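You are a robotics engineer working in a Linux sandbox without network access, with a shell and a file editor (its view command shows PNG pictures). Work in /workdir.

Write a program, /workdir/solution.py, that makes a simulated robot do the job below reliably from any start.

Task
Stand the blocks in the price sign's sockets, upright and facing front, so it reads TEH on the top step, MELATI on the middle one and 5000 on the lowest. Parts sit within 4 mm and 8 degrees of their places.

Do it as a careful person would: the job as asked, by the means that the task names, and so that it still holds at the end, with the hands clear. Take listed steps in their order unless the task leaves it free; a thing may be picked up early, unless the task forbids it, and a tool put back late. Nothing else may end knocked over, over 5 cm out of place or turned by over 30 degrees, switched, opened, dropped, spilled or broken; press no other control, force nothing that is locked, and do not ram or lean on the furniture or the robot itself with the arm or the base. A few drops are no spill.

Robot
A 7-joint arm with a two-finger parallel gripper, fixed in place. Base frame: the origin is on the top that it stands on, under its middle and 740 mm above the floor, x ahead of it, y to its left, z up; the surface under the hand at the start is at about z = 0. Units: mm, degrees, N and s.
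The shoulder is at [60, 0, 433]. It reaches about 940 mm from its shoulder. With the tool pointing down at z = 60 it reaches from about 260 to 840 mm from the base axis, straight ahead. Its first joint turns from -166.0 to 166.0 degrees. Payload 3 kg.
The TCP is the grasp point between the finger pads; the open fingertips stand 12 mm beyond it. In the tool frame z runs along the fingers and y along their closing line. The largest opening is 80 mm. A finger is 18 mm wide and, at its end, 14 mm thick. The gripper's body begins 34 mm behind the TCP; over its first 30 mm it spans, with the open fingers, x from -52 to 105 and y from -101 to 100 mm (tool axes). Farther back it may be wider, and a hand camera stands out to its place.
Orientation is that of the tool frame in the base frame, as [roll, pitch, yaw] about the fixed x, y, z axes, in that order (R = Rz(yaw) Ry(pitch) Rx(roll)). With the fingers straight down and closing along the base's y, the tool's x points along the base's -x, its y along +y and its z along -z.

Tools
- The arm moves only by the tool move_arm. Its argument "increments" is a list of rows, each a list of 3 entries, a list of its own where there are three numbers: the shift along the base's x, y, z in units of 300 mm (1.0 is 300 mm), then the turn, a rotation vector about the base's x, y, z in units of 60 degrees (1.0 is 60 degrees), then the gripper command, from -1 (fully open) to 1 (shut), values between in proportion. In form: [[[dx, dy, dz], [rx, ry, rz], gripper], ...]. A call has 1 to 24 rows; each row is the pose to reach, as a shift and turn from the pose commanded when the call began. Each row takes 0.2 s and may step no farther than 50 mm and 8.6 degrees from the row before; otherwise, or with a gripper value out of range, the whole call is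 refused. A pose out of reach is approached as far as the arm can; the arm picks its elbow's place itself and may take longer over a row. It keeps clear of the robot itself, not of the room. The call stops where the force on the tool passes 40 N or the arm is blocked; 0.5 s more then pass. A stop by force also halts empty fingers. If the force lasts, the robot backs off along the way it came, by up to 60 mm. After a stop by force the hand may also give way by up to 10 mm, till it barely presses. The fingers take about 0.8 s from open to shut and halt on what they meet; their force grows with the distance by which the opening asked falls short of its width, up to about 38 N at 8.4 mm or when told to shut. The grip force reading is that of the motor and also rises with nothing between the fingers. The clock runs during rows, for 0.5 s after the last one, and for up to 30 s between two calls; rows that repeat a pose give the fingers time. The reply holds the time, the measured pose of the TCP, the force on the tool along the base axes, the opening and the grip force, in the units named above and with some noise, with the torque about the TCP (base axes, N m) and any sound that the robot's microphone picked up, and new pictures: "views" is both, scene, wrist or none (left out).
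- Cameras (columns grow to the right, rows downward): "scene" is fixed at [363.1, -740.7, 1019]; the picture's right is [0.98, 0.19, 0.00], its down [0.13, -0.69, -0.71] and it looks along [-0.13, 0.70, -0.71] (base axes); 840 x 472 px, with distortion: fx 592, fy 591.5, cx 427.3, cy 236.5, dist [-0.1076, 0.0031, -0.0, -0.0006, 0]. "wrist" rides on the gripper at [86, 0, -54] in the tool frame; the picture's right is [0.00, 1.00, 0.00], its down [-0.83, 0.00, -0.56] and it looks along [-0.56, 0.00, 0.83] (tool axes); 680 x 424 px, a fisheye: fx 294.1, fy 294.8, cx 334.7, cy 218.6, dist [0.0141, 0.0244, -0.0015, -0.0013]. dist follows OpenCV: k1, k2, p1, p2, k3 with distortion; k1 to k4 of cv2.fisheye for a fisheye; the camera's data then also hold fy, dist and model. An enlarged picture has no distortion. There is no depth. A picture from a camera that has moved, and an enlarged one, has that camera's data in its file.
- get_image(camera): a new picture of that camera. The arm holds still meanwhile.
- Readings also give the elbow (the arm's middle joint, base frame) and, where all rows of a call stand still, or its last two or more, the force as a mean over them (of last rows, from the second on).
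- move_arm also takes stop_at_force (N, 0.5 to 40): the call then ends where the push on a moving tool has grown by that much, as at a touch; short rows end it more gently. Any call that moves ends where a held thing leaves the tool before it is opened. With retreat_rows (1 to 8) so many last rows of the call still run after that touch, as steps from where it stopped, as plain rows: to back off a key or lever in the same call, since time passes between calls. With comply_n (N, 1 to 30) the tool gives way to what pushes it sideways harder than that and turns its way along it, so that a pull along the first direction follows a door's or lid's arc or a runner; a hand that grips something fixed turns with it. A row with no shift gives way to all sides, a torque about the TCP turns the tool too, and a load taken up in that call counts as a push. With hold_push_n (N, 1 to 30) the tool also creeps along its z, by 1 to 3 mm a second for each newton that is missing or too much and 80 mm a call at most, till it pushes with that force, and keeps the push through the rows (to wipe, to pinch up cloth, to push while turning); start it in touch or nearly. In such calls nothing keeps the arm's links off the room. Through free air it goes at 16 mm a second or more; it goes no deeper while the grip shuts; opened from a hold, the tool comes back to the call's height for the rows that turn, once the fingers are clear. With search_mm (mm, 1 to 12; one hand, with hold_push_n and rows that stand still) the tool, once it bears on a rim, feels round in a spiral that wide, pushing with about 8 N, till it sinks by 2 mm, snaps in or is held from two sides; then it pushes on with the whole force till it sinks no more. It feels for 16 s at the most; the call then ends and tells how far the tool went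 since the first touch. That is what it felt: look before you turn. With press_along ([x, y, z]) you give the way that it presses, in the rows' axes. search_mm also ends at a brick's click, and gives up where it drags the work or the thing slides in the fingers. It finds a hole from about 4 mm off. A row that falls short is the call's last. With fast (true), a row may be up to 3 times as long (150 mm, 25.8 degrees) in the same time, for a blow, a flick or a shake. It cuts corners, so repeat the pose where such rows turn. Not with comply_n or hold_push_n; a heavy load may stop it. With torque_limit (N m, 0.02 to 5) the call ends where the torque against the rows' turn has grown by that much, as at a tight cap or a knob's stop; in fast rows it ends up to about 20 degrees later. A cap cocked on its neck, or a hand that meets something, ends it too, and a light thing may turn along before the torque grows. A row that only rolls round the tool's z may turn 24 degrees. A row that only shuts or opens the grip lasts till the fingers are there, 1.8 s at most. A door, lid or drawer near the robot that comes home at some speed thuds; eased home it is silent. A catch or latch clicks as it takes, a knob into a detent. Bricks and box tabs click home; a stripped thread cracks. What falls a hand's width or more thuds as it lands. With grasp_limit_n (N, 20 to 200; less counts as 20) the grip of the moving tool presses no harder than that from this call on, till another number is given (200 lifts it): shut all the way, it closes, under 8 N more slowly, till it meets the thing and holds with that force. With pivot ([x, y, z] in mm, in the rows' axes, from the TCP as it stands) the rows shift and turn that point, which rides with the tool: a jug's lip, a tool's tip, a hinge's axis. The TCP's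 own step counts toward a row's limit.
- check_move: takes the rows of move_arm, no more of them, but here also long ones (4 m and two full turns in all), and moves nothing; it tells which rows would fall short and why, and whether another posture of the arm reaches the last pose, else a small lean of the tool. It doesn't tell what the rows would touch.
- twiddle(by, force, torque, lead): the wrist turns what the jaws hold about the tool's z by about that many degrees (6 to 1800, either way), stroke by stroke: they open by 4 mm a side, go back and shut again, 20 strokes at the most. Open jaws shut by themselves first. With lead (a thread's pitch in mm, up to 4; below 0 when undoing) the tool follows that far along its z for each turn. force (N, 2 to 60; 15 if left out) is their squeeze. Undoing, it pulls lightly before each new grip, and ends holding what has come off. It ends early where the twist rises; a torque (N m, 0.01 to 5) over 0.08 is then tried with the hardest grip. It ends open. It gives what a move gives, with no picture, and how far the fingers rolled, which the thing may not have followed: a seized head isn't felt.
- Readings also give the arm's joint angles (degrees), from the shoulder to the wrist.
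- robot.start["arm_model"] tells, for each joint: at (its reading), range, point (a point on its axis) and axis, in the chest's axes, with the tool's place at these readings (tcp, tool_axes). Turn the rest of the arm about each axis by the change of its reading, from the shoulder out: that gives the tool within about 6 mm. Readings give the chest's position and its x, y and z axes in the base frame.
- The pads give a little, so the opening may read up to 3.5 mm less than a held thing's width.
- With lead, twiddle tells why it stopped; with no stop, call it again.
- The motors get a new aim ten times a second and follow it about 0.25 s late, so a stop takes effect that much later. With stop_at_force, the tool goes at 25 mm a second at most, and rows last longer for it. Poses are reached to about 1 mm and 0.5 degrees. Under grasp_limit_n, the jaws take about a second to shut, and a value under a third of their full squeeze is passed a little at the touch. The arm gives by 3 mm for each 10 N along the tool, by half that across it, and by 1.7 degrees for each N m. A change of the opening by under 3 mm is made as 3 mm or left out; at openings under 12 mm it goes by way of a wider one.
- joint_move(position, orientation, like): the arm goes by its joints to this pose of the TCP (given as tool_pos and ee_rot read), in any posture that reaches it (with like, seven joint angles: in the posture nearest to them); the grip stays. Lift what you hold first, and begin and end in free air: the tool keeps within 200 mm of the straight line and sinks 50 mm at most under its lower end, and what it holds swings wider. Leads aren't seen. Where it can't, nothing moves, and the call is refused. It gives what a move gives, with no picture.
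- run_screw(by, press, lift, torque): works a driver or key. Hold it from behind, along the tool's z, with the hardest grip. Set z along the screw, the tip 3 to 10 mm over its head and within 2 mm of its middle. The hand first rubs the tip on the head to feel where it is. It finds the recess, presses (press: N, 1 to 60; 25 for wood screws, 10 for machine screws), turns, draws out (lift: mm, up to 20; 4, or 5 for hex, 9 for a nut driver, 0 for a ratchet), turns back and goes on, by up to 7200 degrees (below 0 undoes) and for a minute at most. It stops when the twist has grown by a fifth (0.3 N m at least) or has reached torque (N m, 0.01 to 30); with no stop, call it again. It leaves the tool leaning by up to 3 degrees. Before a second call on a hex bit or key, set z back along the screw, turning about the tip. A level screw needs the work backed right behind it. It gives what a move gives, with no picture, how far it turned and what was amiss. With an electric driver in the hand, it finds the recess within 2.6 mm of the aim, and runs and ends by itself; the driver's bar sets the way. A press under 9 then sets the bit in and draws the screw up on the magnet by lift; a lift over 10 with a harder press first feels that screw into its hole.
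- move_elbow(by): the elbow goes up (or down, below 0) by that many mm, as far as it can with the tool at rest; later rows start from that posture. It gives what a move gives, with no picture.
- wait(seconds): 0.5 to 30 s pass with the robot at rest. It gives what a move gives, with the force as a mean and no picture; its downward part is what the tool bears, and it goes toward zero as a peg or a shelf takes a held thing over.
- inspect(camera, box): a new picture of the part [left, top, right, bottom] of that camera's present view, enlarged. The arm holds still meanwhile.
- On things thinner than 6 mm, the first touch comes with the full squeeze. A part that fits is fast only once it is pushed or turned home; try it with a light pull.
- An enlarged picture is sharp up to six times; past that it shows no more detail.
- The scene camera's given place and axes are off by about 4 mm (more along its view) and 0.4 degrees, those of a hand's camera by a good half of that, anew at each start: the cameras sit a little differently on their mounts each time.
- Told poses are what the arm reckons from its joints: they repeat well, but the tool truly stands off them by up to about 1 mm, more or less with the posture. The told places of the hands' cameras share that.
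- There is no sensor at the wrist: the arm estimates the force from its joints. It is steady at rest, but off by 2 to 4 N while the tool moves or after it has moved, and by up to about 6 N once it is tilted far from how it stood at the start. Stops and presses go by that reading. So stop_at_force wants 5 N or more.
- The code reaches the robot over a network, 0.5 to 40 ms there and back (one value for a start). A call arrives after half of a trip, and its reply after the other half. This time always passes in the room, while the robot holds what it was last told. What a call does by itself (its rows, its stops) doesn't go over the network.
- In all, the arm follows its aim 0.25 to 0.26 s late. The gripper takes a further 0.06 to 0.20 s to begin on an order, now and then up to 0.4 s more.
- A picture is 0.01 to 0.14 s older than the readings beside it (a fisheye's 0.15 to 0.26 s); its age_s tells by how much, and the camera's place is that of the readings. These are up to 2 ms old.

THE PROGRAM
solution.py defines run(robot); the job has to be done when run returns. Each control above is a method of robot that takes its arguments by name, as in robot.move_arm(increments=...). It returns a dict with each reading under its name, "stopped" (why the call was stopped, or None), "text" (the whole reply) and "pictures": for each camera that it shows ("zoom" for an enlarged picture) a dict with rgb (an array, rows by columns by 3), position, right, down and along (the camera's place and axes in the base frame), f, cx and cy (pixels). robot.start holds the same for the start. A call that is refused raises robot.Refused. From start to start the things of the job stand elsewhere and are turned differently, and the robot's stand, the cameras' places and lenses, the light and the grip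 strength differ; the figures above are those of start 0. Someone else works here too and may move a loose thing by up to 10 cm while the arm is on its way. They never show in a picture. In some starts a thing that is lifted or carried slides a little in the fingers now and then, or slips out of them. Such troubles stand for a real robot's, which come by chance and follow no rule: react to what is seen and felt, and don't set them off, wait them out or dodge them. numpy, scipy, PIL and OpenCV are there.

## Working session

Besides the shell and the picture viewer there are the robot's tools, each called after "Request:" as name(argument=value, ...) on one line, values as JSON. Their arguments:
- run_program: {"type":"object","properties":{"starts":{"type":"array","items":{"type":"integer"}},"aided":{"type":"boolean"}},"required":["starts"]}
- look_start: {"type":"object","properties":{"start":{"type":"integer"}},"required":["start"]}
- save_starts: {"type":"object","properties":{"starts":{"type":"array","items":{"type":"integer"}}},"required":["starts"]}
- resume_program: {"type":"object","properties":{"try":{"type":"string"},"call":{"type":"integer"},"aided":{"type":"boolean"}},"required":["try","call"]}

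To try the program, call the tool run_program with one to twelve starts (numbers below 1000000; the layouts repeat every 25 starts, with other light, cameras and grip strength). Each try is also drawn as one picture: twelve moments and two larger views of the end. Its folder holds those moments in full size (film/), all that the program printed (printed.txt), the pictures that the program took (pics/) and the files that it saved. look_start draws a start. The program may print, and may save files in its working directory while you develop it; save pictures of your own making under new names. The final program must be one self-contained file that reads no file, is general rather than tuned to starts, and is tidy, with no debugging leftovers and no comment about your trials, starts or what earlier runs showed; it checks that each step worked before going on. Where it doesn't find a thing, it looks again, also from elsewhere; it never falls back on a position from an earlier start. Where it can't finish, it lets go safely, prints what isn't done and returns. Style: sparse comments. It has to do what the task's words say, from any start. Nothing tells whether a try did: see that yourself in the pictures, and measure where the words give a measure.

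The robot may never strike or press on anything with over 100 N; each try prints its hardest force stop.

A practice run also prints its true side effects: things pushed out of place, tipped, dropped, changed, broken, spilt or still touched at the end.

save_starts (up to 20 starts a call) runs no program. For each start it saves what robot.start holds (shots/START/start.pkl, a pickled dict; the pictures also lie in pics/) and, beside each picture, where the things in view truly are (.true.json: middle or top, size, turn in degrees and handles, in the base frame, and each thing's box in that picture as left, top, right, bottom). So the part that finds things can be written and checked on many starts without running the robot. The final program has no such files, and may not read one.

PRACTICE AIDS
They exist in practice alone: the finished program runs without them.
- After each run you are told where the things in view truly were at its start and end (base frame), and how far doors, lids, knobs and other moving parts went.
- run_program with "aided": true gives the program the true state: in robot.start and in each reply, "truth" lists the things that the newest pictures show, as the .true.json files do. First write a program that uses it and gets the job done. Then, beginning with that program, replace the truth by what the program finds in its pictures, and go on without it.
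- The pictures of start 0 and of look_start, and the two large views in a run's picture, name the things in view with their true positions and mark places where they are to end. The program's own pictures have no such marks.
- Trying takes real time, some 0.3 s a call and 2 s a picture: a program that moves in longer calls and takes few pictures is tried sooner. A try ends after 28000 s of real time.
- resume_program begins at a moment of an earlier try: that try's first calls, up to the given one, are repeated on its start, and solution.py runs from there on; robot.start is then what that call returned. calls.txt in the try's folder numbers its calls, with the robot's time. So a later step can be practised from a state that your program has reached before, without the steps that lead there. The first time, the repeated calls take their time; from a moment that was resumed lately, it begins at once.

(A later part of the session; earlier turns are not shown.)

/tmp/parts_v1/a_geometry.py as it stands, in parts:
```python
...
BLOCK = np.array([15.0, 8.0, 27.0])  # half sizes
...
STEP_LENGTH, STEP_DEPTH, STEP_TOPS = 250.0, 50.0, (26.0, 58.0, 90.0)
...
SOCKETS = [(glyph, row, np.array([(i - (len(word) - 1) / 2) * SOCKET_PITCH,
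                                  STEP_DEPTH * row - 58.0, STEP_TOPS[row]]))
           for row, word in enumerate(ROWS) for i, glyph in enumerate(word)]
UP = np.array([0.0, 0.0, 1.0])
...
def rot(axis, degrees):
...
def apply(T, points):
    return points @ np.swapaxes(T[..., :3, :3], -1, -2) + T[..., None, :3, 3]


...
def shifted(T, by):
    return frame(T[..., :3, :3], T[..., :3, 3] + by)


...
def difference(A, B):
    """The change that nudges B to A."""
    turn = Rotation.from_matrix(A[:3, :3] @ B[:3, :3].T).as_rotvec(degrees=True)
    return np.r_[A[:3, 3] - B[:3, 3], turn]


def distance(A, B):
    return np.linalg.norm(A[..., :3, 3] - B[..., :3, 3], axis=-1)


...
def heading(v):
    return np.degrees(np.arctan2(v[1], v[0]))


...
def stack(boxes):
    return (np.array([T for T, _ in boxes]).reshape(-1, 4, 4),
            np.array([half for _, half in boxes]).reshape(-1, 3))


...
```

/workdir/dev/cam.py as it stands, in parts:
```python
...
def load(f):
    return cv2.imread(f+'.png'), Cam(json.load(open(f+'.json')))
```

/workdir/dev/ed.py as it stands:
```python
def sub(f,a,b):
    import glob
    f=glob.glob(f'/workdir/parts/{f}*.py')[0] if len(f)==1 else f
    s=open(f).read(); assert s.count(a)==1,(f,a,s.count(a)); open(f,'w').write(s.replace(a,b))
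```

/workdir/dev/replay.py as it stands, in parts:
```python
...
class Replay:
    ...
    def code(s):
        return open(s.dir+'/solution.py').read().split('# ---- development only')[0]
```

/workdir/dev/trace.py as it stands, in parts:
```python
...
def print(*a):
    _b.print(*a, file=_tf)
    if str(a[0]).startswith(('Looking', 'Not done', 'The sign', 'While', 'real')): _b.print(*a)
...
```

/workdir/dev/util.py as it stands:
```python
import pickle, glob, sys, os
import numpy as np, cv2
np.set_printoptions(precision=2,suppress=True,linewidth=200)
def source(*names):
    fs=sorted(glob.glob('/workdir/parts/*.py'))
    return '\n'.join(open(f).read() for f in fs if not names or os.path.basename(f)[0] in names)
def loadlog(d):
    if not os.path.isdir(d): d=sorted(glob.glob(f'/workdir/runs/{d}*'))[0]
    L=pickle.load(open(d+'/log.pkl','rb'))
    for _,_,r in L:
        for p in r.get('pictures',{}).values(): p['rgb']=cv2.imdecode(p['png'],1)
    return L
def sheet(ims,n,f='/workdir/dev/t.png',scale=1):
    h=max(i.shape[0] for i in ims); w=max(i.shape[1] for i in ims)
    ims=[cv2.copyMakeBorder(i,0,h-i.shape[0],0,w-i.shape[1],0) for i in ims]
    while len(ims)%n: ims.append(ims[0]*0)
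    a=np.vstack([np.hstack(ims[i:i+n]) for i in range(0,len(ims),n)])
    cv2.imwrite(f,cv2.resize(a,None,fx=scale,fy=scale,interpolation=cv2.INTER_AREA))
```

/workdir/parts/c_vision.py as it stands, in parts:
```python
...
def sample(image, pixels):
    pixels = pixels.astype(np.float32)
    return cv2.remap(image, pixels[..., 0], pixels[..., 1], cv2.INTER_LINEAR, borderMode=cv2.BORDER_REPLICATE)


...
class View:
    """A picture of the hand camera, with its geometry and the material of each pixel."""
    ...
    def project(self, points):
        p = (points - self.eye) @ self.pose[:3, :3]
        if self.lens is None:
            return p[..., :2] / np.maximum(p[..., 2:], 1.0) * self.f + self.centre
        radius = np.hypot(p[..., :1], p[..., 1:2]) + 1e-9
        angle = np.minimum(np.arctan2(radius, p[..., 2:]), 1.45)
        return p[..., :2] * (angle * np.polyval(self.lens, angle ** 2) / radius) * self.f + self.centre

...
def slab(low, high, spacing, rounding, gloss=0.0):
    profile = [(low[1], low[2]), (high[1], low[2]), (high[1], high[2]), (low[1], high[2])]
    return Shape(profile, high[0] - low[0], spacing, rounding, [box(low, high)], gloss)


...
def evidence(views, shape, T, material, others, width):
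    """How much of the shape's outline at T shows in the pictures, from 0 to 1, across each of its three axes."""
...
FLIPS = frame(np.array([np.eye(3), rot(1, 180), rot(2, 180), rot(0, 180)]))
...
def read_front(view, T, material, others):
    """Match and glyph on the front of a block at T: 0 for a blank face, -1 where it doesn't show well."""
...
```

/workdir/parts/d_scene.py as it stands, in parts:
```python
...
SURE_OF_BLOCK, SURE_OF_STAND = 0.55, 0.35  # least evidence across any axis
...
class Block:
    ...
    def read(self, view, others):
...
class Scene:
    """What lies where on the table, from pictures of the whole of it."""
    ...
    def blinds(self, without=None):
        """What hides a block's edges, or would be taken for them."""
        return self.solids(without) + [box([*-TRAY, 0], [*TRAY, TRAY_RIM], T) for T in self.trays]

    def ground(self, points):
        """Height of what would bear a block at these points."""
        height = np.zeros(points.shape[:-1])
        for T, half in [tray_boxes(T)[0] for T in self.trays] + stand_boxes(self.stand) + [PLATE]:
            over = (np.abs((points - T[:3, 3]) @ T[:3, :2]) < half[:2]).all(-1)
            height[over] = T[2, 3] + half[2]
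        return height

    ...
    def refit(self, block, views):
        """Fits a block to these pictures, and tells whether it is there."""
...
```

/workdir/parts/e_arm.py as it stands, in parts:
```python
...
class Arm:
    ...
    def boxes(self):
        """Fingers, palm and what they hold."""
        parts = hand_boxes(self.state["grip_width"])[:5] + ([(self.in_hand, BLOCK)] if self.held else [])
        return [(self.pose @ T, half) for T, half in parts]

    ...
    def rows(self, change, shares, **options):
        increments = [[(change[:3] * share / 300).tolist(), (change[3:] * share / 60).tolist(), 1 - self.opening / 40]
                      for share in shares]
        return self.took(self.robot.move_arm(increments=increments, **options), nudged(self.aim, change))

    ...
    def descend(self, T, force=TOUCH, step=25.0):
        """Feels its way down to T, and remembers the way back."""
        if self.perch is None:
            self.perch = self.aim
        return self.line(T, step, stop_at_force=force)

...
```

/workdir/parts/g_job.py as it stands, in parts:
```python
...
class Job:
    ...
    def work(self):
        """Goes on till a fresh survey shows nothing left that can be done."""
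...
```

View /workdir/runs/021_start120/film.png

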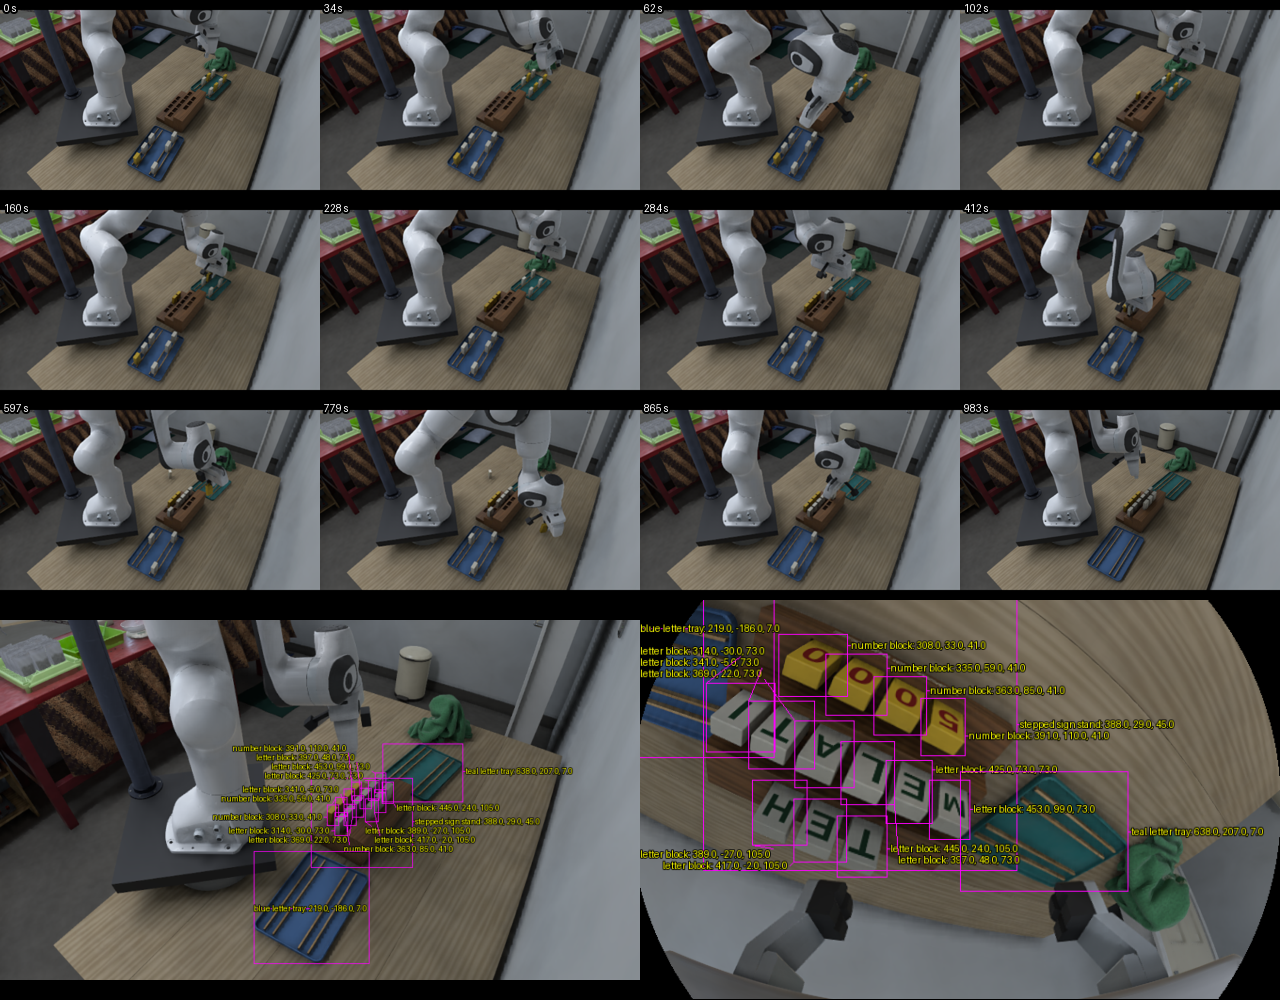

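```bash
cd /workdir; sed -n 1,200p runs/021_start120/trace.txt | grep -v REFUSED | cut -c1-190 | sed -n 18,135p
```

```text
      H 0.94 [ 304.7 -147.2   31. ] y-131.2 up[-0.0, 0.0, 1.0] k=None
      E 0.92 [ 192.2 -279.9   31. ] y-131.0 up[-0.0, 0.0, 1.0] k=None
      I 0.99 [ 266.8 -190.9   31. ] y-130.4 up[-0.0, 0.0, 1.0] k=None
      0 0.94 [ 127.3 -223.7   31. ] y-130.7 up[-0.0, 0.0, 1.0] k=None
      A 0.88 [ 165.5 -179.6   31. ] y-130.5 up[0.0, 0.0, 1.0] k=None
      None 0.76 [ 204.5 -135.6   32.9] y-131.4 up[0.02, -0.02, -1.0] k=None
[38] pick t=62 5 [732. 227.  31.] cost 61 x [ 0.  0. 24.] tilt 0 play 16 q [  19.   44.   -1.   88.    1.   49. -108.] rest None
[41]   refit 5 True [-0.7  0.8  0.   0.   0.   0.1] ev [0.89, 0.96, 0.93]
[46]   held True vs picked [-0. -0. -0.  0.  0.  0.] ev [0.98, 0.96, 0.9]
[46]   stand [0.3 1.  0. ] ev [0.88, 0.63, 0.81]
[48]   held True vs picked [ 0.  0. -0.  0.  0. -0.] ev [0.95, 0.92, 0.87]
[48]   stand [0. 0. 0.] ev [0.74, 0.73, 0.8]
   [50] move_arm t=92.6 STOPPED: stopped in row 5: the force on the tool changed by as much a []
[50] let_go block off [ 0.1  0.  -0.2  0.1  0.1  0.2] force [-1.9, -1.8, 0.4] press False
[53]   refit 5 True [ 0.2 -0.1 -0.5  0.2  0.5 -0. ] ev [1.0, 0.99, 0.98]
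[53] pick t=96 0 [642. 157.  31.] cost 41 y [ 0.  0. 21.] tilt 0 play 16 q [ 14.  28.   2. 116.  -1.  36. -21.] rest None
[56]   refit 0 True [-3.5  0.4  0.   0.   0.   0.4] ev [0.97, 0.94, 0.95]
[61]   held True vs picked [ 0.  0. -0.  0.  0. -0.] ev [0.83, 1.0, 0.89]
[61]   stand [ 0.7 -0.4  0.1] ev [0.95, 0.94, 0.96]
[63]   held True vs picked [ 0.  0.  0.  0.  0. -0.] ev [0.96, 1.0, 0.94]
[63]   stand [0. 0. 0.] ev [0.69, 0.82, 0.64]
   [65] move_arm t=125.0 STOPPED: stopped in row 5: the force on the tool changed by as much a []
[65] feel_for_hole z 70.3
[66]   feel_for_hole -> z 61.5
[66] let_go block off [-2.1 -0.1 -0.6 -1.7 -0.5 -0.7] force [0.9, -7.0, 7.2] press False
[69]   refit 0 True [-0.9 -0.4  0.1 -0.1 -1.2  0. ] ev [0.97, 0.94, 0.94]
[69] pick t=148 0 [635. 260.  31.] cost 69 y [ 0.  0. 21.] tilt 0 play 16 q [ 23.  32.   1. 109.  -1.  39. -12.] rest None
[72]   refit 0 True [-0.9  0.2  0.  -0.   0.   1. ] ev [0.96, 0.87, 0.91]
[80]   held True vs picked [ 0.  0. -0.  0.  0. -0.] ev [0.72, 1.0, 0.83]
[80]   stand [-1.  -0.7  0.1] ev [0.96, 0.91, 0.96]
[82]   held True vs picked [ 0.  0. -0.  0. -0. -0.] ev [0.83, 0.99, 0.59]
[82]   stand [0. 0. 0.] ev [0.85, 0.93, 0.87]
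[84] let_go block off [ 0.1  0.3 -0.8 -0.1  0.   0. ] force [0.2, -0.4, 2.1] press False
[87]   refit 0 True [ 0.6 -0.1  0.6  0.3 -0.   0.4] ev [0.96, 0.89, 0.92]
[87] pick t=183 0 [ 127. -224.   31.] cost 153 y [ 6.  0. 24.] tilt 10 play 16 q [ -63.   10.  -25.  151. -156.  -29. -159.] rest None
[91]   refit 0 True [ 0.3  0.3  0.   0.   0.  -0.9] ev [0.92, 0.81, 0.85]
[97]   held True vs picked [-0.  0. -0.  0.  0. -0.] ev [0.98, 0.99, 0.98]
[97]   stand [ 0.9 -0.6  0.1] ev [0.97, 0.97, 0.96]
[99]   held True vs picked [-0.  0.  0.  0.  0.  0.] ev [0.99, 1.0, 0.99]
[99]   stand [0. 0. 0.] ev [0.8, 0.8, 0.8]
[101] let_go block off [ 0.3 -0.  -0.1 -0.  -0.1  0.3] force [-1.3, -2.5, 6.0] press False
[104]   refit 0 True [ 0.5  0.1  0.5 -0.7  0.1 -0.2] ev [0.95, 0.9, 0.91]
[104] pick t=222 M [686. 192.  34.] cost 26 y [ 0.  0. 15.] tilt 4 play 16 q [ 17.  34.   1. 107.  -4.  35. -18.] rest None
[107]   refit M True [-0.8  0.2 -2.7  0.7  3.9 -1.9] ev [0.99, 1.0, 0.98]
[112]   held True vs picked [ 0.  0. -0. -0.  0.  0.] ev [0.98, 0.99, 0.98]
[112]   stand [-0.5  0.2  0.1] ev [0.97, 0.93, 0.94]
[114]   held True vs picked [-0.  0. -0. -0.  0.  0.] ev [0.93, 0.98, 0.88]
[114]   stand [0. 0. 0.] ev [0.94, 0.85, 0.95]
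[116] let_go block off [ 0.1  0.3  0.3  0.   0.1 -0.1] force [-3.9, -0.3, 6.5] press False
[119]   refit M True [-0.1  0.1  0.7  0.5 -0.1  0.3] ev [0.98, 0.98, 0.97]
[119] pick t=253 E [588. 225.  31.] cost 10 y [ 0.  0. 15.] tilt 0 play 16 q [ 23.  25.  -0. 122.   0.  33. -15.] rest None
[122]   refit E True [-0.7  0.6  0.   0.   0.  -0.3] ev [0.99, 0.99, 0.97]
[127]   held True vs picked [ 0.  0.  0. -0. -0. -0.] ev [0.65, 0.99, 0.87]
[127]   stand [-0.2 -0.1 -0. ] ev [0.94, 0.91, 0.94]
[129]   held True vs picked [ 0.  0.  0. -0. -0. -0.] ev [0.86, 1.0, 0.89]
[129]   stand [0. 0. 0.] ev [0.87, 0.8, 0.93]
[131] let_go block off [-0.2  0.1 -0.2  0.   0.1 -0.1] force [-0.9, 0.3, 6.1] press False
[134]   refit E True [-0.3 -0.5  0.6  0.6  0.1 -0. ] ev [0.98, 0.95, 0.96]
[134] pick t=282 L [681. 295.  33.] cost 51 y [12.  0. 15.] tilt 2 play 16 q [ 27.  38.  -2.  99.   0.  41. -12.] rest None
[137]   refit L True [-0.9  0.1 -1.7  0.1  2.  -0.3] ev [0.99, 1.0, 0.98]
[142]   held True vs picked [ 0.  0. -0. -0.  0.  0.] ev [0.71, 0.9, 0.77]
[142]   stand [ 0.2 -0.3 -0.1] ev [0.84, 0.82, 0.85]
[144]   held True vs picked [ 0.  0. -0. -0.  0.  0.] ev [0.73, 0.92, 0.74]
[144]   stand [0. 0. 0.] ev [0.76, 0.8, 0.89]
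[146] let_go block off [-0.1  0.4 -0.2  0.2  0.3  0. ] force [-2.4, 0.3, 6.8] press False
[149]   refit L True [ 0.4  0.4  1.2  0.3 -0.1  0.5] ev [0.98, 0.97, 0.97]
[149] pick t=312 T [595. 122.  31.] cost 48 y [ 0.  0. 15.] tilt 10 play 16 q [ 18.  25.  -4. 120.  -3.  44. -21.] rest None
[152]   refit T True [-2.3  0.4  0.   0.   0.   0.1] ev [0.99, 1.0, 0.97]
[157]   held True vs picked [ 0.  0.  0. -0.  0. -0.] ev [0.87, 0.97, 0.82]
[157]   stand [ 0.7 -0.5 -0. ] ev [0.78, 0.8, 0.79]
[159]   held True vs picked [-0.  0.  0. -0.  0.  0.] ev [0.8, 1.0, 0.58]
[159]   stand [0. 0. 0.] ev [0.47, 0.7, 0.75]
[161] let_go block off [-0.6  0.5 -0.1  0.1  0.3  0.3] force [-3.3, 2.3, 6.8] press False
[164]   refit T True [-0.2  0.5  1.1  0.6 -0.1  0.5] ev [0.99, 1.0, 0.98]
[164] pick t=342 I [ 267. -191.   31.] cost 81 y [ 0.  0. 15.] tilt 0 play 16 q [   1.   16.  -52.  148. -148.  -25.   51.] rest None
[167]   refit I True [ 1.2 -1.   0.   0.   0.   0.4] ev [0.98, 0.98, 0.97]
[173]   held True vs picked [-0.  0.  0. -0. -0. -0.] ev [0.61, 0.99, 0.65]
[173]   stand [0.8 0.4 0.1] ev [0.96, 0.82, 0.83]
[175]   held True vs picked [-0.  0.  0. -0. -0. -0.] ev [0.8, 1.0, 0.62]
[175]   stand [0. 0. 0.] ev [0.96, 0.81, 0.9]
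   [177] move_arm t=369.9 STOPPED: stopped in row 5: the force on the tool changed by as much a []
[177] feel_for_hole z 96.1
[178]   feel_for_hole -> z 87.5
[178] let_go block off [-6.4  2.7 -0.1 -0.7 -1.3 -0.5] force [6.3, -10.6, 9.4] press False
[181]   refit I True [-4.1  1.4 -0.1  0.6 -0.9 -1. ] ev [0.99, 1.0, 0.98]
[181] pick t=393 I [314. -30.  73.] cost 62 y [ 0.  0. 15.] tilt 1 play 16 q [  44.   13.  -61.  154. -146.  -22.   90.] rest None
[184]   refit I True [-0.1 -0.1  0.8  0.3  0.  -0.2] ev [0.99, 1.0, 0.98]
[189]   held True vs picked [ 0. -0. -0. -0. -0.  0.] ev [0.79, 0.99, 0.78]
[189]   stand [-2.9  0.  -0.6] ev [0.92, 0.82, 0.83]
[191]   held True vs picked [-0.  0.  0.  0.  0. -0.] ev [0.93, 1.0, 0.77]
[191]   stand [0. 0. 0.] ev [0.96, 0.84, 0.91]
[193] let_go block off [-0.5  0.8  1.   0.2 -0.   0. ] force [-2.8, 0.4, 9.8] press False
[196]   refit I True [-0.8 -0.7  0.7  0.7 -0.3 -0.2] ev [0.99, 1.0, 0.98]
[196] pick t=419 A [ 165. -180.   31.] cost 133 x [ 0.   6.5 24. ] tilt 30 play 16 q [-52. -10.  -2. 169. -10.  50.  -6.] rest [400. 340.  27.] y-45.0 up[0.0, 0.0, 1.0]
[200]   refit A True [-0.3  0.6 -0.   0.   0.   0.2] ev [1.0, 0.99, 0.96]
[206]   held True vs picked [-0. -0.  0. -0.  0.  0.] ev [0.96, 0.94, 0.88]
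   [208] move_arm t=452.9 STOPPED: stopped in row 3: the force on the tool changed by as much a []
[208] let_go block off [0.7 0.  0.1 0.1 0.1 0. ] force [0.0, -0.5, 1.2] press False
[211]   refit A True [ 1.4 -0.1  0.  -0.  -0.   0. ] ev [1.0, 0.99, 0.97]
[214]   look_at -> True [ 204. -136.   33.] eye [ 359. -291.  222.]
[218]   look_at -> True [ 202. -133.   31.] eye [ 384. -240.  309.]
[222]   look_at -> True [ 202. -134.   31.] eye [ 413. -193.  220.]
[224] pick t=470 A [401. 340.  27.] cost 52 y [ 0.  0. 15.] tilt 10 play 16 q [ 44.  15.   1. 140. -23.  27. -69.] rest None
[227]   refit A True [-0.1  0.8 -0.   0.   0.   0.1] ev [0.71, 0.67, 0.73]
[233]   held True vs picked [-0.  0.  0.  0. -0. -0.] ev [0.85, 0.98, 0.89]
[233]   stand [-1.7  0.2 -0.1] ev [0.93, 0.78, 0.8]
[235]   held True vs picked [-0.  0.  0.  0. -0. -0.] ev [0.65, 0.89, 0.62]
[235]   stand [0. 0. 0.] ev [0.94, 0.78, 0.87]
[237] let_go block off [ 0.3  0.8 -0.1  0.1  0.1 -0.1] force [-1.2, -0.2, -0.9] press False
[240]   refit A True [-0.3 -0.   0.2  0.6  0.4 -0.1] ev [0.98, 0.97, 0.96]
[240] pick t=505 T [345.  -5.  74.] cost 83 y [ 0.  0. 15.] tilt 10 play 7 q [ 22.  -9. -25. 171. -24.  26. -24.] rest [400. 340.  27.] y-90.0 up[0.0, 0.0, 1.0]
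[243]   refit T True [-3.1  0.4  0.5  0.6 -1.2 -0.5] ev [0.98, 0.98, 0.97]
[248]   held True vs picked [-0. -0.  0.  0. -0.  0.] ev [0.76, 0.78, 0.67]
   [250] move_arm t=557.2 STOPPED: stopped in row 4: the force on the tool changed by as much a []
[250] let_go block off [ 0.2  0.5  2.1 -0.  -0.   0.1] force [1.4, -1.1, 2.0] press False
[253]   refit T True [ 0.7 -0.2 -0.   0.   0.   0.1] ev [0.61, 0.63, 0.68]
[256]   look_at -> True [ 202. -134.   31.] eye [ 356. -290.  220.]
[260]   look_at -> True [ 202. -134.   31.] eye [ 384. -240.  309.]
```

```bash
cd /workdir; cat dev/show.py; cat dev/replay.py; cat dev/harvest.py; cat dev/calls.py; python3 dev/show.py 021_start107 241 281 477 211 2>&1 | tail -3
```

```text
# show.py RUN n1 n2 ... : sheet of the pictures of these calls
from util import *
L=pickle.load(open(sorted(glob.glob(f'/workdir/runs/{sys.argv[1]}*'))[0]+'/log.pkl','rb')); ims=[]
for n in map(int,sys.argv[2:]):
    i=min((i for i in range(len(L)) if (L[i][2] or {}).get('pictures')),key=lambda i:abs(i-n))
    im=cv2.imdecode(list(L[i][2]['pictures'].values())[-1]['png'],1)[...,::-1].copy(); cv2.putText(im,str(i),(5,20),0,.6,(0,0,255),2); ims.append(im)
sheet(ims,min(len(ims),2) if len(ims)<5 else 3,scale=1 if len(ims)<5 else .8)
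# replays a recorded try through the code that made it (or other code), so that inner states can be looked at
from util import *
import time
class Done(BaseException): pass
class Replay:
    class Refused(Exception): pass
    def __init__(s,run,upto=10**9):
        s.dir=sorted(glob.glob(f'/workdir/runs/{run}*'))[0]
        s.L=pickle.load(open(s.dir+'/log.pkl','rb')); s.i=0; s.upto=upto; s.start=s.dec(s.L[0][2]); s.n=0
    def dec(s,r):
        r=dict(r)
        if 'pictures' in r: r['pictures']={k:dict(p,rgb=cv2.imdecode(p['png'],1)) for k,p in r['pictures'].items()}
        return r
    def __getattr__(s,name):
        def call(**kw):
            s.n+=1
            if s.i+1>=len(s.L) or s.n>s.upto: raise Done()
            n,k,r=s.L[s.i+1]
            if r is None: s.i+=1; raise s.Refused('recorded')
            if name=='joint_move' and (n!=name or np.abs(np.subtract(k['like'],kw['like'])).max()>1): raise s.Refused('mismatch')
            assert n==name,(s.i,n,name)
            s.i+=1; return s.dec(r)
        return call
    def code(s):
        return open(s.dir+'/solution.py').read().split('# ---- development only')[0]
# harvest.py RUN: replays a try and saves the inputs of the in-hand tracker and of the stand check
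from replay import *
for run in sys.argv[1:]:
    R=Replay(run); G={'print':lambda *a:None}; exec(R.code(),G); out=[]
    job=G['Job'](R); f=G['find_held']; cs=G['Scene'].check_stand
    def base():
        a=job.arm; p=dict(a.state['pictures']['wrist']); p.pop('rgb')
        return dict(run=run,n=R.i,pic=p,reseat=a.reseat,tint=a.tint,tool=a.pose,width=a.state['grip_width'],truth=a.state.get('truth'))
    def fh(view,picked,last,axis,material,others):
        T=f(view,picked,last,axis,material,others); out.append(dict(base(),kind='held',picked=picked,last=last,axis=axis,material=material,others=others,result=T)); return T
    def check(s,view,others,adopt):
        out.append(dict(base(),kind='stand',stand=s.stand,others=others+[(b.pose,G['BLOCK']) for b in s.blocks],adopt=adopt)); return cs(s,view,others,adopt)
    G['find_held']=fh; G['Scene'].check_stand=check
    try: job.work()
    except (Done,AssertionError) as e: print('ended',repr(e))
    print(run,R.i,len(R.L),len(out)); pickle.dump(out,open(f'hv_{run}.pkl','wb'))
# calls.py RUN a b [a b ...]: the calls of a try
from util import *
L=pickle.load(open(sorted(glob.glob(f'/workdir/runs/{sys.argv[1]}*'))[0]+'/log.pkl','rb'))
np.set_printoptions(precision=1)
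def show(i):
    n,kw,r=L[i]; k=dict(kw); inc=k.pop('increments',None)
    if r is None: print(i,n,'REFUSED',np.array(kw.get('position',0)),np.array(kw.get('like',0)).round()); return
    print(i,n[:5],'%d %s %s g%.2f'%(len(inc),np.array(inc[-1][0])*300,np.array(inc[-1][1])*60,inc[-1][2]) if inc else '',{a:b for a,b in k.items() if a not in('like','orientation','position')} or '','->',r.get('tool_pos'),'F',r.get('wrist_force'),'w',r.get('grip_width'),'q',np.array(r.get('joint angles',[])).round().astype(int),'like %s'%np.array(kw['like']).round().astype(int) if 'like' in kw else '',(r.get('stopped') or '')[:110],[l[:200] for l in r['text'].split('\n') if 'reach' in l or 'short' in l or 'sound' in l] or '')
a=list(map(int,sys.argv[2:]))
for lo,hi in zip(a[::2],a[1::2]):
    for i in range(lo,hi+1): show(i)
    print()
```

View /workdir/dev/t.png

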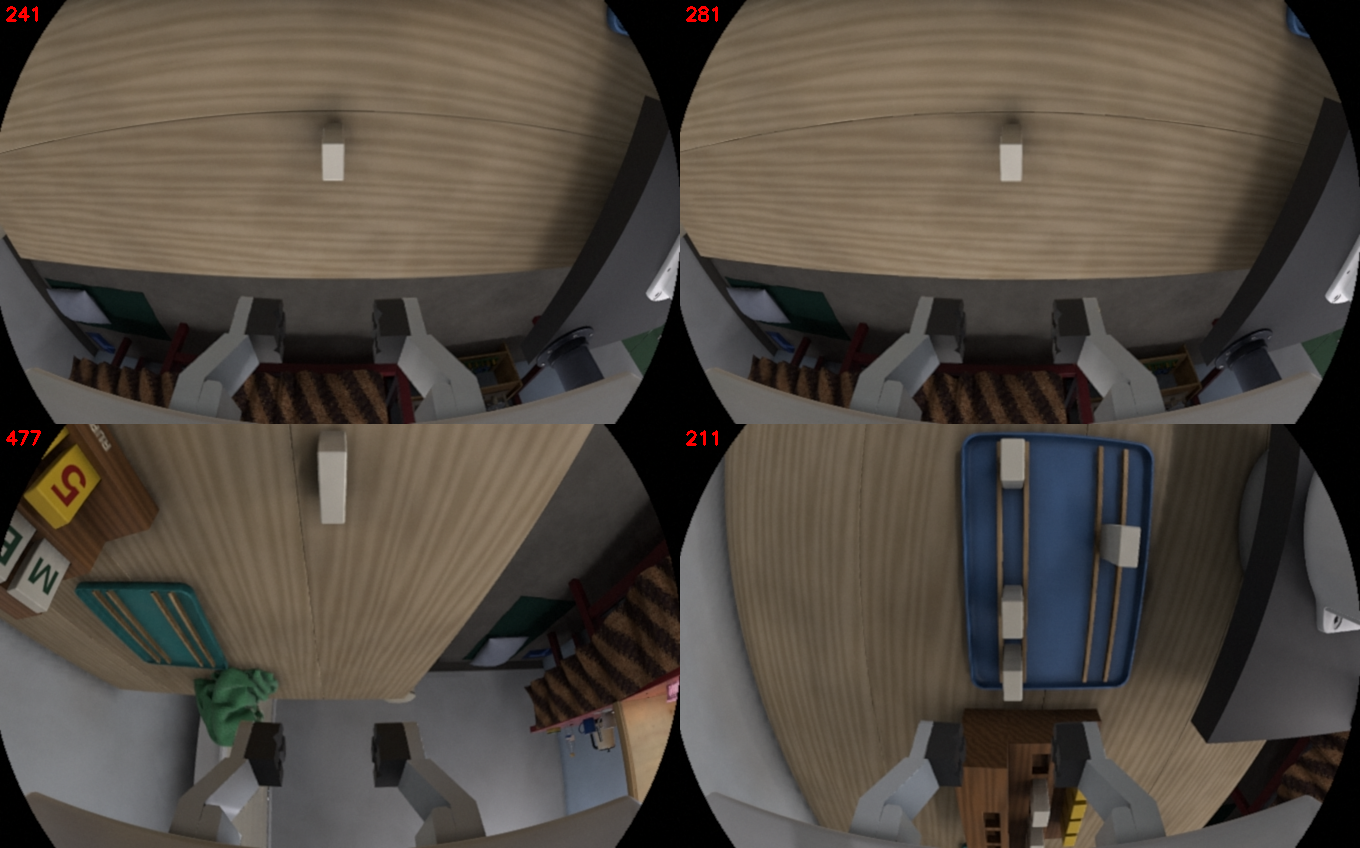

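```bash
cd /workdir; python3 dev/calls.py 021_start107 466 484 | cut -c1-260; python3 dev/calls.py 021_start114 68 78 89 97| cut -c1-260; python3 dev/calls.py 021_start124 20 27 | cut -c1-400; python3 dev/show.py 021_start107 473 477 485 490
```

```text
466 joint   -> [59.5, 494.5, 182.3] F [-1.3, 2.7, 0.1] w 16.1 q [ 88  50   2  84  -1 106   1] like [ 90  51   0  83   0 106   0]  
467 move_ 1 [0. 0. 0.] [0. 0. 0.] g1.00 {'views': 'wrist'} -> [59.9, 494.5, 182.1] F [-1.5, 2.6, 0.1] w 16.1 q [ 88  50   2  84  -1 106   1]   
468 move_ 7 [   0.   -0. -152.] [-0.  0. -0.] g1.00 {'stop_at_force': 9.0} -> [59.8, 494.4, 30.3] F [-0.3, 1.4, 1.8] w 16.1 q [88 71  3 71 -2 98  2]   
469 move_ 5 [ 0.  0. -9.] [ 0. -0.  0.] g1.00 {'stop_at_force': 6} -> [59.7, 494.6, 30.3] F [-0.9, 1.9, 1.5] w 16.1 q [88 71  3 71 -2 98  2]  stopped in row 3: the force on the tool changed by as much as was asked; the commanded pose now lies on the ro 
470 move_ 1 [0. 0. 0.] [0. 0. 0.] g0.40  -> [59.7, 494.6, 30.2] F [-0.8, 2.0, 0.8] w 24.0 q [88 71  3 71 -2 98  2]   
471 move_ 7 [  0.   0. 152.] [0. 0. 0.] g0.40  -> [60.1, 494.5, 182.4] F [0.2, 1.8, -0.6] w 24.0 q [ 86  50   5  84  -3 106   2]   
472 move_ 1 [0. 0. 0.] [0. 0. 0.] g0.40 {'views': 'wrist'} -> [60.2, 494.8, 182.4] F [0.1, 2.0, -0.5] w 24.0 q [ 86  51   5  84  -3 106   2]   
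473 move_ 1 [0. 0. 0.] [0. 0. 0.] g0.40 {'views': 'wrist'} -> [60.2, 494.8, 182.3] F [0.2, 2.0, -0.5] w 24.0 q [ 86  51   5  84  -3 106   2]   
474 move_ 1 [0. 0. 0.] [0. 0. 0.] g0.20  -> [60.2, 494.8, 182.3] F [0.1, 2.1, -0.5] w 31.9 q [ 86  51   5  84  -3 106   2]   
475 joint   -> [207.2, 519.0, 329.4] F [-2.2, 0.4, 0.6] w 31.9 q [ 49  16  37 117 -43  73  30] like [ 48  17  38 117 -43  73  30]  
476 joint   -> [59.5, 471.0, 175.3] F [-0.8, 1.0, 0.2] w 31.9 q [  17   40   60  142 -126   24   94] like [  19   38   58  141 -126   23   96]  
477 move_ 1 [0. 0. 0.] [0. 0. 0.] g0.20 {'views': 'wrist'} -> [59.6, 471.2, 175.3] F [-0.8, 1.0, 0.3] w 31.9 q [  17   40   59  142 -126   24   94]   
478 move_ 7 [  -0.2   -4.1 -155. ] [0.  0.  0.3] g0.20 {'stop_at_force': 9.0} -> [58.8, 467.3, 20.7] F [-0.7, 1.5, -1.7] w 31.9 q [  24   68   46  131 -148   37   97]   
479 move_ 1 [0. 0. 0.] [0. 0. 0.] g1.00  -> [58.8, 467.3, 20.6] F [-0.6, 1.6, -1.6] w 0.0 q [  24   68   46  131 -148   37   97]   
480 move_ 1 [0. 0. 0.] [0. 0. 0.] g0.20  -> [58.8, 467.3, 20.6] F [-0.7, 1.5, -1.7] w 31.9 q [  24   68   46  131 -148   37   97]   
481 move_ 7 [  0.   0. 155.] [0. 0. 0.] g0.20  -> [58.7, 467.2, 175.7] F [-0.7, 1.1, -1.4] w 31.9 q [  14   42   62  143 -125   27   91]   
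482 move_ 1 [0. 0. 0.] [0. 0. 0.] g-1.00  -> [58.7, 467.3, 175.7] F [-0.7, 1.0, -1.4] w 79.9 q [  14   42   62  143 -125   27   91]   
483 joint   -> [58.9, 466.9, 199.9] F [-1.0, 0.3, -1.5] w 79.9 q [  11   38   65  144 -120   24   89] like [  12   37   65  144 -120   23   90]  
484 joint   -> [304.7, 382.6, 327.3] F [-1.4, -0.3, 0.5] w 79.9 q [ 29  -5  40 143 -47  54  30] like [ 36  -4  33 142 -47  54  30]  

68 move_ 1 [0. 0. 0.] [0. 0. 0.] g1.00 {'views': 'wrist'} -> [246.6, 216.7, 89.2] F [-2.4, 1.2, -1.0] w 15.1 q [ 55  22 -11 163 -37   4  -3]   
69 move_ 1 [-0.  0. -7.] [-0. -0.  0.] g1.00 {'stop_at_force': 9.0} -> [247.0, 217.0, 81.6] F [-2.3, 0.2, 1.4] w 15.1 q [ 56  24 -12 162 -37   2  -2]   
70 move_ 4 [  0.   0. -12.] [-0. -0.  0.] g1.00 {'stop_at_force': 18.0} -> [246.5, 216.9, 70.0] F [-2.9, 0.0, 0.4] w 15.1 q [ 58  27 -13 161 -38   0  -1]   
71 move_ 1 [0. 0. 0.] [0. 0. 0.] g0.40  -> [246.5, 216.9, 70.0] F [-2.8, -0.1, 0.6] w 24.1 q [ 58  27 -13 161 -38   0  -1]   
72 move_ 1 [ 0.   0.  24.4] [0. 0. 0.] g0.40  -> [246.3, 216.9, 94.4] F [-0.5, -1.4, -2.0] w 24.1 q [ 54  20 -10 164 -37   5  -3]   
73 move_ 1 [0. 0. 0.] [0. 0. 0.] g1.00  -> [246.3, 216.9, 94.2] F [-0.5, -1.5, -2.0] w 0.0 q [ 54  20 -10 164 -37   5  -3]   
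74 move_ 1 [ -1.1 -12.7   0. ] [0. 0. 0.] g1.00  -> [245.0, 204.0, 94.3] F [-1.5, -0.7, -0.4] w 0.0 q [ 56  20 -13 165 -39   3  -3]   
75 move_ 4 [  0.    0.  -14.5] [0. 0. 0.] g1.00 {'stop_at_force': 9.0} -> [245.1, 204.0, 81.9] F [-1.7, -0.5, -0.4] w 0.0 q [ 58  24 -15 164 -39   1  -2]  stopped in row 4: the force on the tool passed its limit at 42 N (the readings are from after the stop); 
76 move_ 5 [  0.    0.  124.1] [0. 0. 0.] g1.00  -> [245.6, 203.7, 205.7] F [-1.0, -0.8, -1.7] w 0.0 q [ 47 -12   2 173 -11  28 -26]   
77 move_ 1 [0. 0. 0.] [0. 0. 0.] g1.00 {'views': 'wrist'} -> [245.8, 204.2, 205.7] F [-1.3, -0.8, -2.2] w 0.0 q [ 47 -12   2 173 -11  28 -26]   
78 move_ 1 [0. 0. 0.] [0. 0. 0.] g0.20  -> [245.7, 204.1, 205.7] F [-1.4, -0.8, -2.2] w 32.0 q [ 47 -12   2 173 -11  28 -26]   

89 move_ 1 [0. 0. 0.] [0. 0. 0.] g1.00 {'views': 'wrist'} -> [242.5, 173.4, 89.0] F [-2.1, 0.3, 0.8] w 15.1 q [  33   27   -4  152 -134   -2 -100]   
90 move_ 1 [ 0. -0. -7.] [-0.  0.  0.] g1.00 {'stop_at_force': 9.0} -> [243.0, 173.7, 81.7] F [-2.0, 1.8, -0.6] w 15.1 q [  30   28   -1  152 -133    0 -102]   
91 move_ 4 [  0.   0. -12.] [-0.  0. -0.] g1.00 {'stop_at_force': 18.0} -> [242.3, 173.8, 69.6] F [-1.6, 0.8, 1.0] w 15.1 q [  27   31    2  151 -135    2 -101]   
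92 move_ 1 [0. 0. 0.] [0. 0. 0.] g0.40  -> [242.4, 173.8, 69.7] F [-1.6, 0.8, 1.2] w 24.1 q [  27   31    2  151 -135    2 -101]   
93 move_ 1 [ 0.   0.  23.5] [0. 0. 0.] g0.40  -> [242.7, 174.1, 93.3] F [-3.0, -1.2, -2.5] w 24.1 q [  33   26   -4  153 -131   -2 -104]   
94 move_ 1 [0. 0. 0.] [0. 0. 0.] g1.00  -> [242.8, 174.2, 93.5] F [-2.5, -1.2, -2.5] w 0.0 q [  33   26   -4  153 -131   -2 -104]   
95 move_ 1 [0.  0.1 0. ] [0. 0. 0.] g1.00  -> [242.8, 174.2, 93.5] F [-2.4, -1.2, -2.5] w 0.0 q [  33   26   -4  153 -131   -2 -104]   
96 move_ 4 [  0.    0.  -14.5] [0. 0. 0.] g1.00 {'stop_at_force': 9.0} -> [242.7, 174.2, 80.4] F [-3.7, 0.6, 0.6] w 0.0 q [  29   28    0  152 -133    0 -102]  stopped in row 4: the force on the tool changed by as much as was asked; the commanded pose now lies
97 move_ 6 [  0.    0.  125.1] [0. 0. 0.] g1.00  -> [242.2, 173.5, 204.9] F [-1.7, 0.7, -1.5] w 0.0 q [ 100   12  -64  153 -152  -24  -75]   

20 inspe  {'camera': 'wrist', 'box': [143, 85, 297, 238]} -> None F None w None q []   
21 move_ 1 [0. 0. 0.] [0. 0. 0.] g0.20  -> [209.9, -157.8, 200.6] F [-0.6, 1.6, -1.0] w 32.5 q [-32  -5  -6 166 -17  54  -9]   
22 joint   -> [810.0, -318.0, 206.1] F [-1.0, 1.5, 1.0] w 32.5 q [-29  61   9  60  -6  49 -24] like [-30  61  10  60  -7  49 -24]  
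23 move_ 1 [0. 0. 0.] [0. 0. 0.] g0.20 {'views': 'wrist'} -> [809.9, -318.3, 206.4] F [-1.0, 1.4, 1.2] w 32.5 q [-29  61   9  60  -6  49 -24]   
24 move_ 7 [   0.8   -5.5 -151.4] [ 1.9  1.5 -1. ] g0.20 {'stop_at_force': 9.0} -> [810.0, -322.9, 63.7] F [0.9, 0.5, 1.0] w 32.5 q [-27  90  10  28  -6  54 -26]   ['out of reach, approached as far as the arm can: row 7 (row 7: the arm is stretched; short by 9.0 mm and 0.0 degrees)']
25 move_ 6 [  0.    0.  142.7] [0. 0. 0.] g0.20  -> [809.6, -323.0, 205.8] F [-1.2, 2.1, 1.1] w 32.5 q [-28  63   6  55  -1  53 -26]   
26 move_ 1 [0. 0. 0.] [0. 0. 0.] g-1.00  -> [809.7, -322.9, 205.8] F [-1.1, 2.1, 1.0] w 80.1 q [-28  63   6  55  -1  53 -26]   
27 joint   -> [244.9, -320.1, 430.0] F [0.4, 2.9, 0.9] w 80.1 q [-60 -22   0 139   0  77   0] like [-60 -22   0 139   0  77   0]  
```

```bash
cd /workdir/dev; cat > r1.py <<'E'
from replay import *
R=Replay('021_start120',46); G={'print':lambda *a:None}; exec(R.code(),G)
job=G['Job'](R)
try: job.work()
except Done: pass
globals().update({k:v for k,v in G.items() if k[0]!='_' and k!='print'})
sc=job.scene; print(sc.stand[:3,3], heading(sc.stand[:,0]))
ims=[]
for v in job.views:
    if v.lens is None and v.read(v.valid,sc.stand[None,:3,3]+30*UP)[0]:
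        for row in (0,1):
            x,y=np.meshgrid(np.arange(-80,80,.125),np.arange(20,-20,-.125)+50*row-58)
            P=apply(sc.stand,np.stack([x,y,np.full_like(x,STEP_TOPS[row])],-1))
            im=np.clip(sample(v.rgb,v.project(P))*1.6,0,255).astype(np.uint8)[...,::-1].copy()
            for g,r,p in SOCKETS:
                if r==row: cv2.rectangle(im,(int((p[0]-15+80)*8),96),(int((p[0]+15+80)*8),224),(0,255,0),1)
            ims.append(im)
        print(v.eye); break
sheet(ims,1)
E
python3 r1.py
```

```text
[391.58  30.16  -0.  ] -136.96495136134487
[286.68 148.33 242.79]
```

View /workdir/dev/t.png

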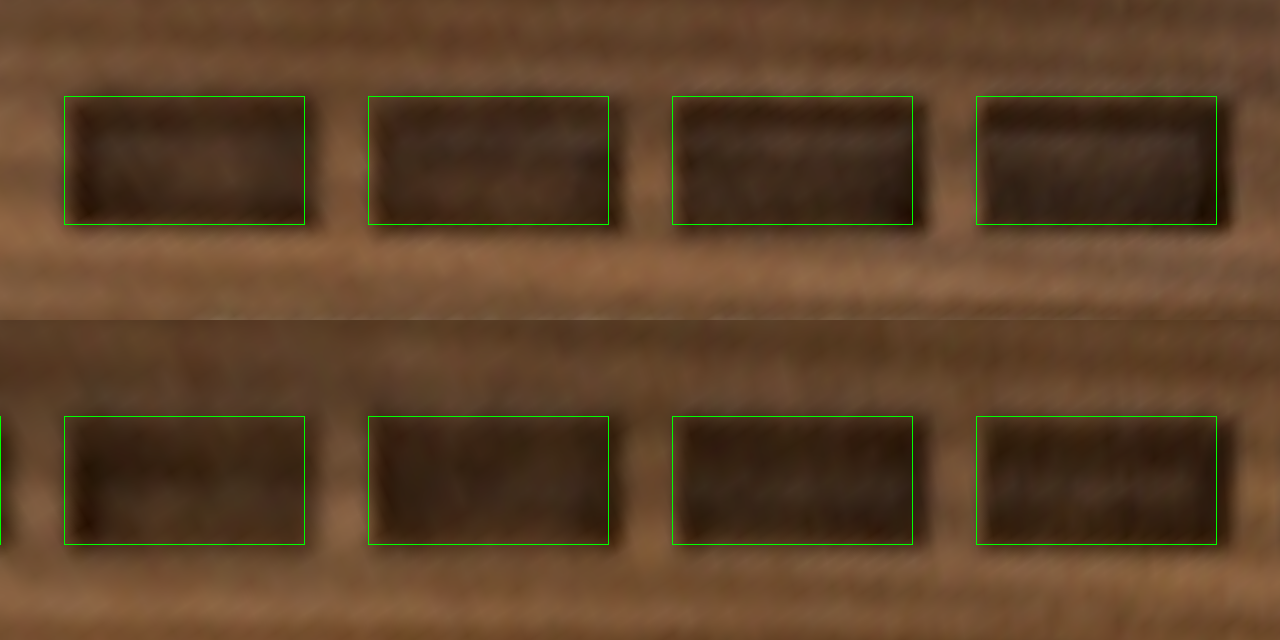

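```bash
cd /workdir/dev; cat > harvest2.py <<'E'
# saves the inputs of every single-picture refit
from replay import *
for run in sys.argv[1:]:
    R=Replay(run); G={'print':lambda *a:None}; exec(R.code(),G); out=[]
    job=G['Job'](R); f=G['Scene'].refit
    def rf(s,block,views):
        a=job.arm; before=block.pose; r=f(s,block,views)
        if len(views)==1 and views[0].lens is not None:
            p=dict(a.state['pictures']['wrist']); p.pop('rgb')
            out.append(dict(run=run,n=R.i,pic=p,reseat=a.reseat,tint=a.tint,boxes=a.boxes(),before=before,after=block.pose,ok=r,material=block.material,stand=s.stand,trays=s.trays,others=[b.pose for b in s.blocks if b is not block]))
        return r
    G['Scene'].refit=rf
    try: job.work()
    except (Done,AssertionError) as e: print('ended',repr(e))
    print(run,R.i,len(R.L),len(out)); pickle.dump(out,open(f'rf_{run}.pkl','wb'))
E
(python3 harvest2.py 021_start107 021_start114 020_start59 019_start52 > /tmp/h1.txt 2>&1 &); python3 harvest2.py 021_start120 021_start124 020_start71; sleep 60; cat /tmp/h1.txt
```

```text
021_start120 494 495 40
021_start124 284 285 29
020_start71 339 340 33
```

```bash
cd /workdir/dev; python3 - <<'E'
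from ed import sub
sub('d',"height[over] = T[2, 3] + half[2]","height[over] = round(T[2, 3] + half[2])")
sub('d','''        for flip in FLIPS[:2] if self.backed or self.glyph else FLIPS:
            match, glyph = read_front(view, self.pose @ flip, self.material, others)
            if match > self.match:
                self.pose, self.match, self.glyph = self.pose @ flip, match, glyph
                return self.read(view, others)
            if match == 0 and not (self.backed or self.glyph):
                self.pose, self.backed = self.pose @ flip @ FLIPS[2], True
                return
''','''        readings = [(*read_front(view, T, self.material, others), T) for T in self.pose @ FLIPS]
        match, glyph, T = max(readings, key=lambda reading: reading[0])
        if match > self.match:
            self.match, self.glyph, self.pose = match, glyph, T
        elif match == 0 and not self.glyph:
            self.pose, self.backed = T @ FLIPS[2], True
''')
sub('b',"[35, 171]","[42, 171]")
sub('g',"arm.descend(shifted(touching, -1.5 * UP), step=4)","arm.descend(shifted(touching, -1 * UP), step=1.5)")
E
sleep 120; cat /tmp/h1.txt
cat > rf1.py <<'E'
from util import *
exec(source('a','b','c','d'))
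rng=np.random.default_rng(0); rows=[]
for f in sorted(glob.glob('rf_*.pkl')):
  for e in pickle.load(open(f,'rb')):
    p=dict(e['pic']); p['rgb']=cv2.imdecode(p['png'],1); v=View(p,e['reseat'],e['tint'],e['boxes'])
    sc=Scene.__new__(Scene); sc.stand=e['stand']; sc.trays=e['trays']; sc.blocks=[Block(T,'white') for T in e['others']]
    r=[]
    for shape in (slab(-BLOCK,BLOCK,3,.6),slab(-BLOCK,BLOCK,3,.6,gloss=.55)):
        BLOCK_SHAPE=shape; SURE_OF_BLOCK=-1; rr=np.random.default_rng(e['n']); out=[]
        for d in (0,8,14,25,45):
            a=rr.uniform(0,360); b=Block(shifted(e['before'],rot(2,a)@[d,0,0]),e['material']); sc.refit(b,[v])
            ev=evidence([v],shape,b.pose,b.material,sc.blinds(b),1.4); out.append((ev.min(),ev.mean(),distance(b.pose,e['after']),*difference(b.pose,e['before'])[:3]))
        r.append(out)
    rows.append((e['run'],e['n'],sc.ground(e['before'][None,:3,3])[0],e['material'],np.array(r)))
pickle.dump(rows,open('rf1.out','wb'))
A=np.array([r[4] for r in rows])
for s in (0,1):
    t=A[:,s,0]; print('shape',s,'true min ev pct',np.percentile(t[:,0],[0,1,3,10,50]),'shift vs before',np.percentile(t[:,2],[50,90,99,100]))
    for k in range(1,5):
        t=A[:,s,k]; w=t[:,2]>3; print('  d',k,'wrong',w.mean().round(2),'their ev',np.percentile(t[w,0],[50,90,97,100]))
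for r in rows:
    if min(r[4][:,0,0])<.65 or r[4][1,0,2]>1.2: print(r[:4],r[4][:,0,:3].ravel())
E
python3 rf1.py
```

```text
021_start107 564 565 49
021_start114 274 275 26
020_start59 416 417 32
019_start52 357 358 31
shape 0 true min ev pct [0.17 0.51 0.67 0.89 0.97] shift vs before [ 0.    1.17  1.82 12.82]
  d 1 wrong 0.78 their ev [0.17 0.39 0.5  0.88]
  d 2 wrong 1.0 their ev [0.06 0.36 0.65 0.69]
  d 3 wrong 1.0 their ev [0.03 0.18 0.31 0.7 ]
  d 4 wrong 1.0 their ev [0.01 0.07 0.15 0.54]
shape 1 true min ev pct [0.56 0.67 0.78 0.91 0.97] shift vs before [ 0.07  1.17  1.87 12.66]
  d 1 wrong 0.87 their ev [0.29 0.43 0.55 0.88]
  d 2 wrong 1.0 their ev [0.19 0.41 0.63 0.71]
  d 3 wrong 1.0 their ev [0.18 0.33 0.41 0.73]
  d 4 wrong 1.0 their ev [0.13 0.26 0.42 0.66]
('019_start52', 259, np.float64(58.0), 'white') [0.98 0.99 1.3  0.98 0.99 1.3 ]
('019_start52', 328, np.float64(90.0), 'white') [0.99 0.99 1.8  0.99 0.99 1.8 ]
('019_start52', 344, np.float64(90.0), 'white') [0.99 0.99 1.35 0.99 0.99 1.35]
('020_start59', 291, np.float64(58.0), 'white') [0.95 0.96 1.17 0.96 0.97 1.25]
('020_start59', 361, np.float64(90.0), 'white') [0.9  0.94 1.71 0.9  0.94 1.71]
('020_start71', 222, np.float64(58.0), 'white') [0.98 0.98 1.28 0.98 0.99 1.28]
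('021_start107', 157, np.float64(58.0), 'white') [0.98 0.99 1.22 0.99 0.99 1.22]
('021_start107', 208, np.float64(58.0), 'white') [0.56 0.79 0.12 0.56 0.79 0.12]
('021_start107', 241, np.float64(0.0), 'white') [0.48 0.54 0.84 0.64 0.71 0.81]
('021_start107', 281, np.float64(0.0), 'white') [0.47 0.55 1.99 0.65 0.72 1.89]
('021_start107', 363, np.float64(90.0), 'white') [0.99 0.99 1.5  0.99 0.99 1.5 ]
('021_start114', 148, np.float64(58.0), 'white') [0.98 0.99 1.23 0.98 0.99 1.23]
('021_start114', 223, np.float64(90.0), 'white') [0.99 0.99 1.84 0.99 0.99 1.84]
('021_start114', 239, np.float64(90.0), 'white') [0.99 0.99 1.32 0.99 0.99 1.32]
('021_start114', 261, np.float64(90.0), 'white') [0.99 0.99 1.36 0.99 0.99 1.36]
('021_start120', 149, np.float64(58.0), 'white') [0.97 0.97 1.25 0.98 0.98 1.25]
('021_start120', 243, np.float64(58.0), 'white') [0.97 0.98 1.7  0.97 0.98 1.69]
('021_start120', 253, np.float64(0.0), 'white') [0.61 0.64 0.   0.71 0.76 0.08]
('021_start120', 269, np.float64(26.0), 'yellow') [ 0.86  0.9  12.82  0.84  0.85 12.66]
('021_start120', 329, np.float64(0.0), 'yellow') [0.17 0.36 0.46 0.77 0.86 4.09]
('021_start120', 395, np.float64(0.0), 'white') [0.64 0.69 0.   0.75 0.81 0.41]
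('021_start120', 429, np.float64(90.0), 'white') [0.72 0.76 1.22 0.72 0.77 1.22]
('021_start120', 445, np.float64(90.0), 'white') [0.99 0.99 1.78 0.99 0.99 1.81]
('021_start124', 222, np.float64(58.0), 'white') [0.98 0.99 1.21 0.98 0.99 1.21]
('021_start124', 237, np.float64(90.0), 'white') [0.99 0.99 1.44 0.99 0.99 1.44]
```

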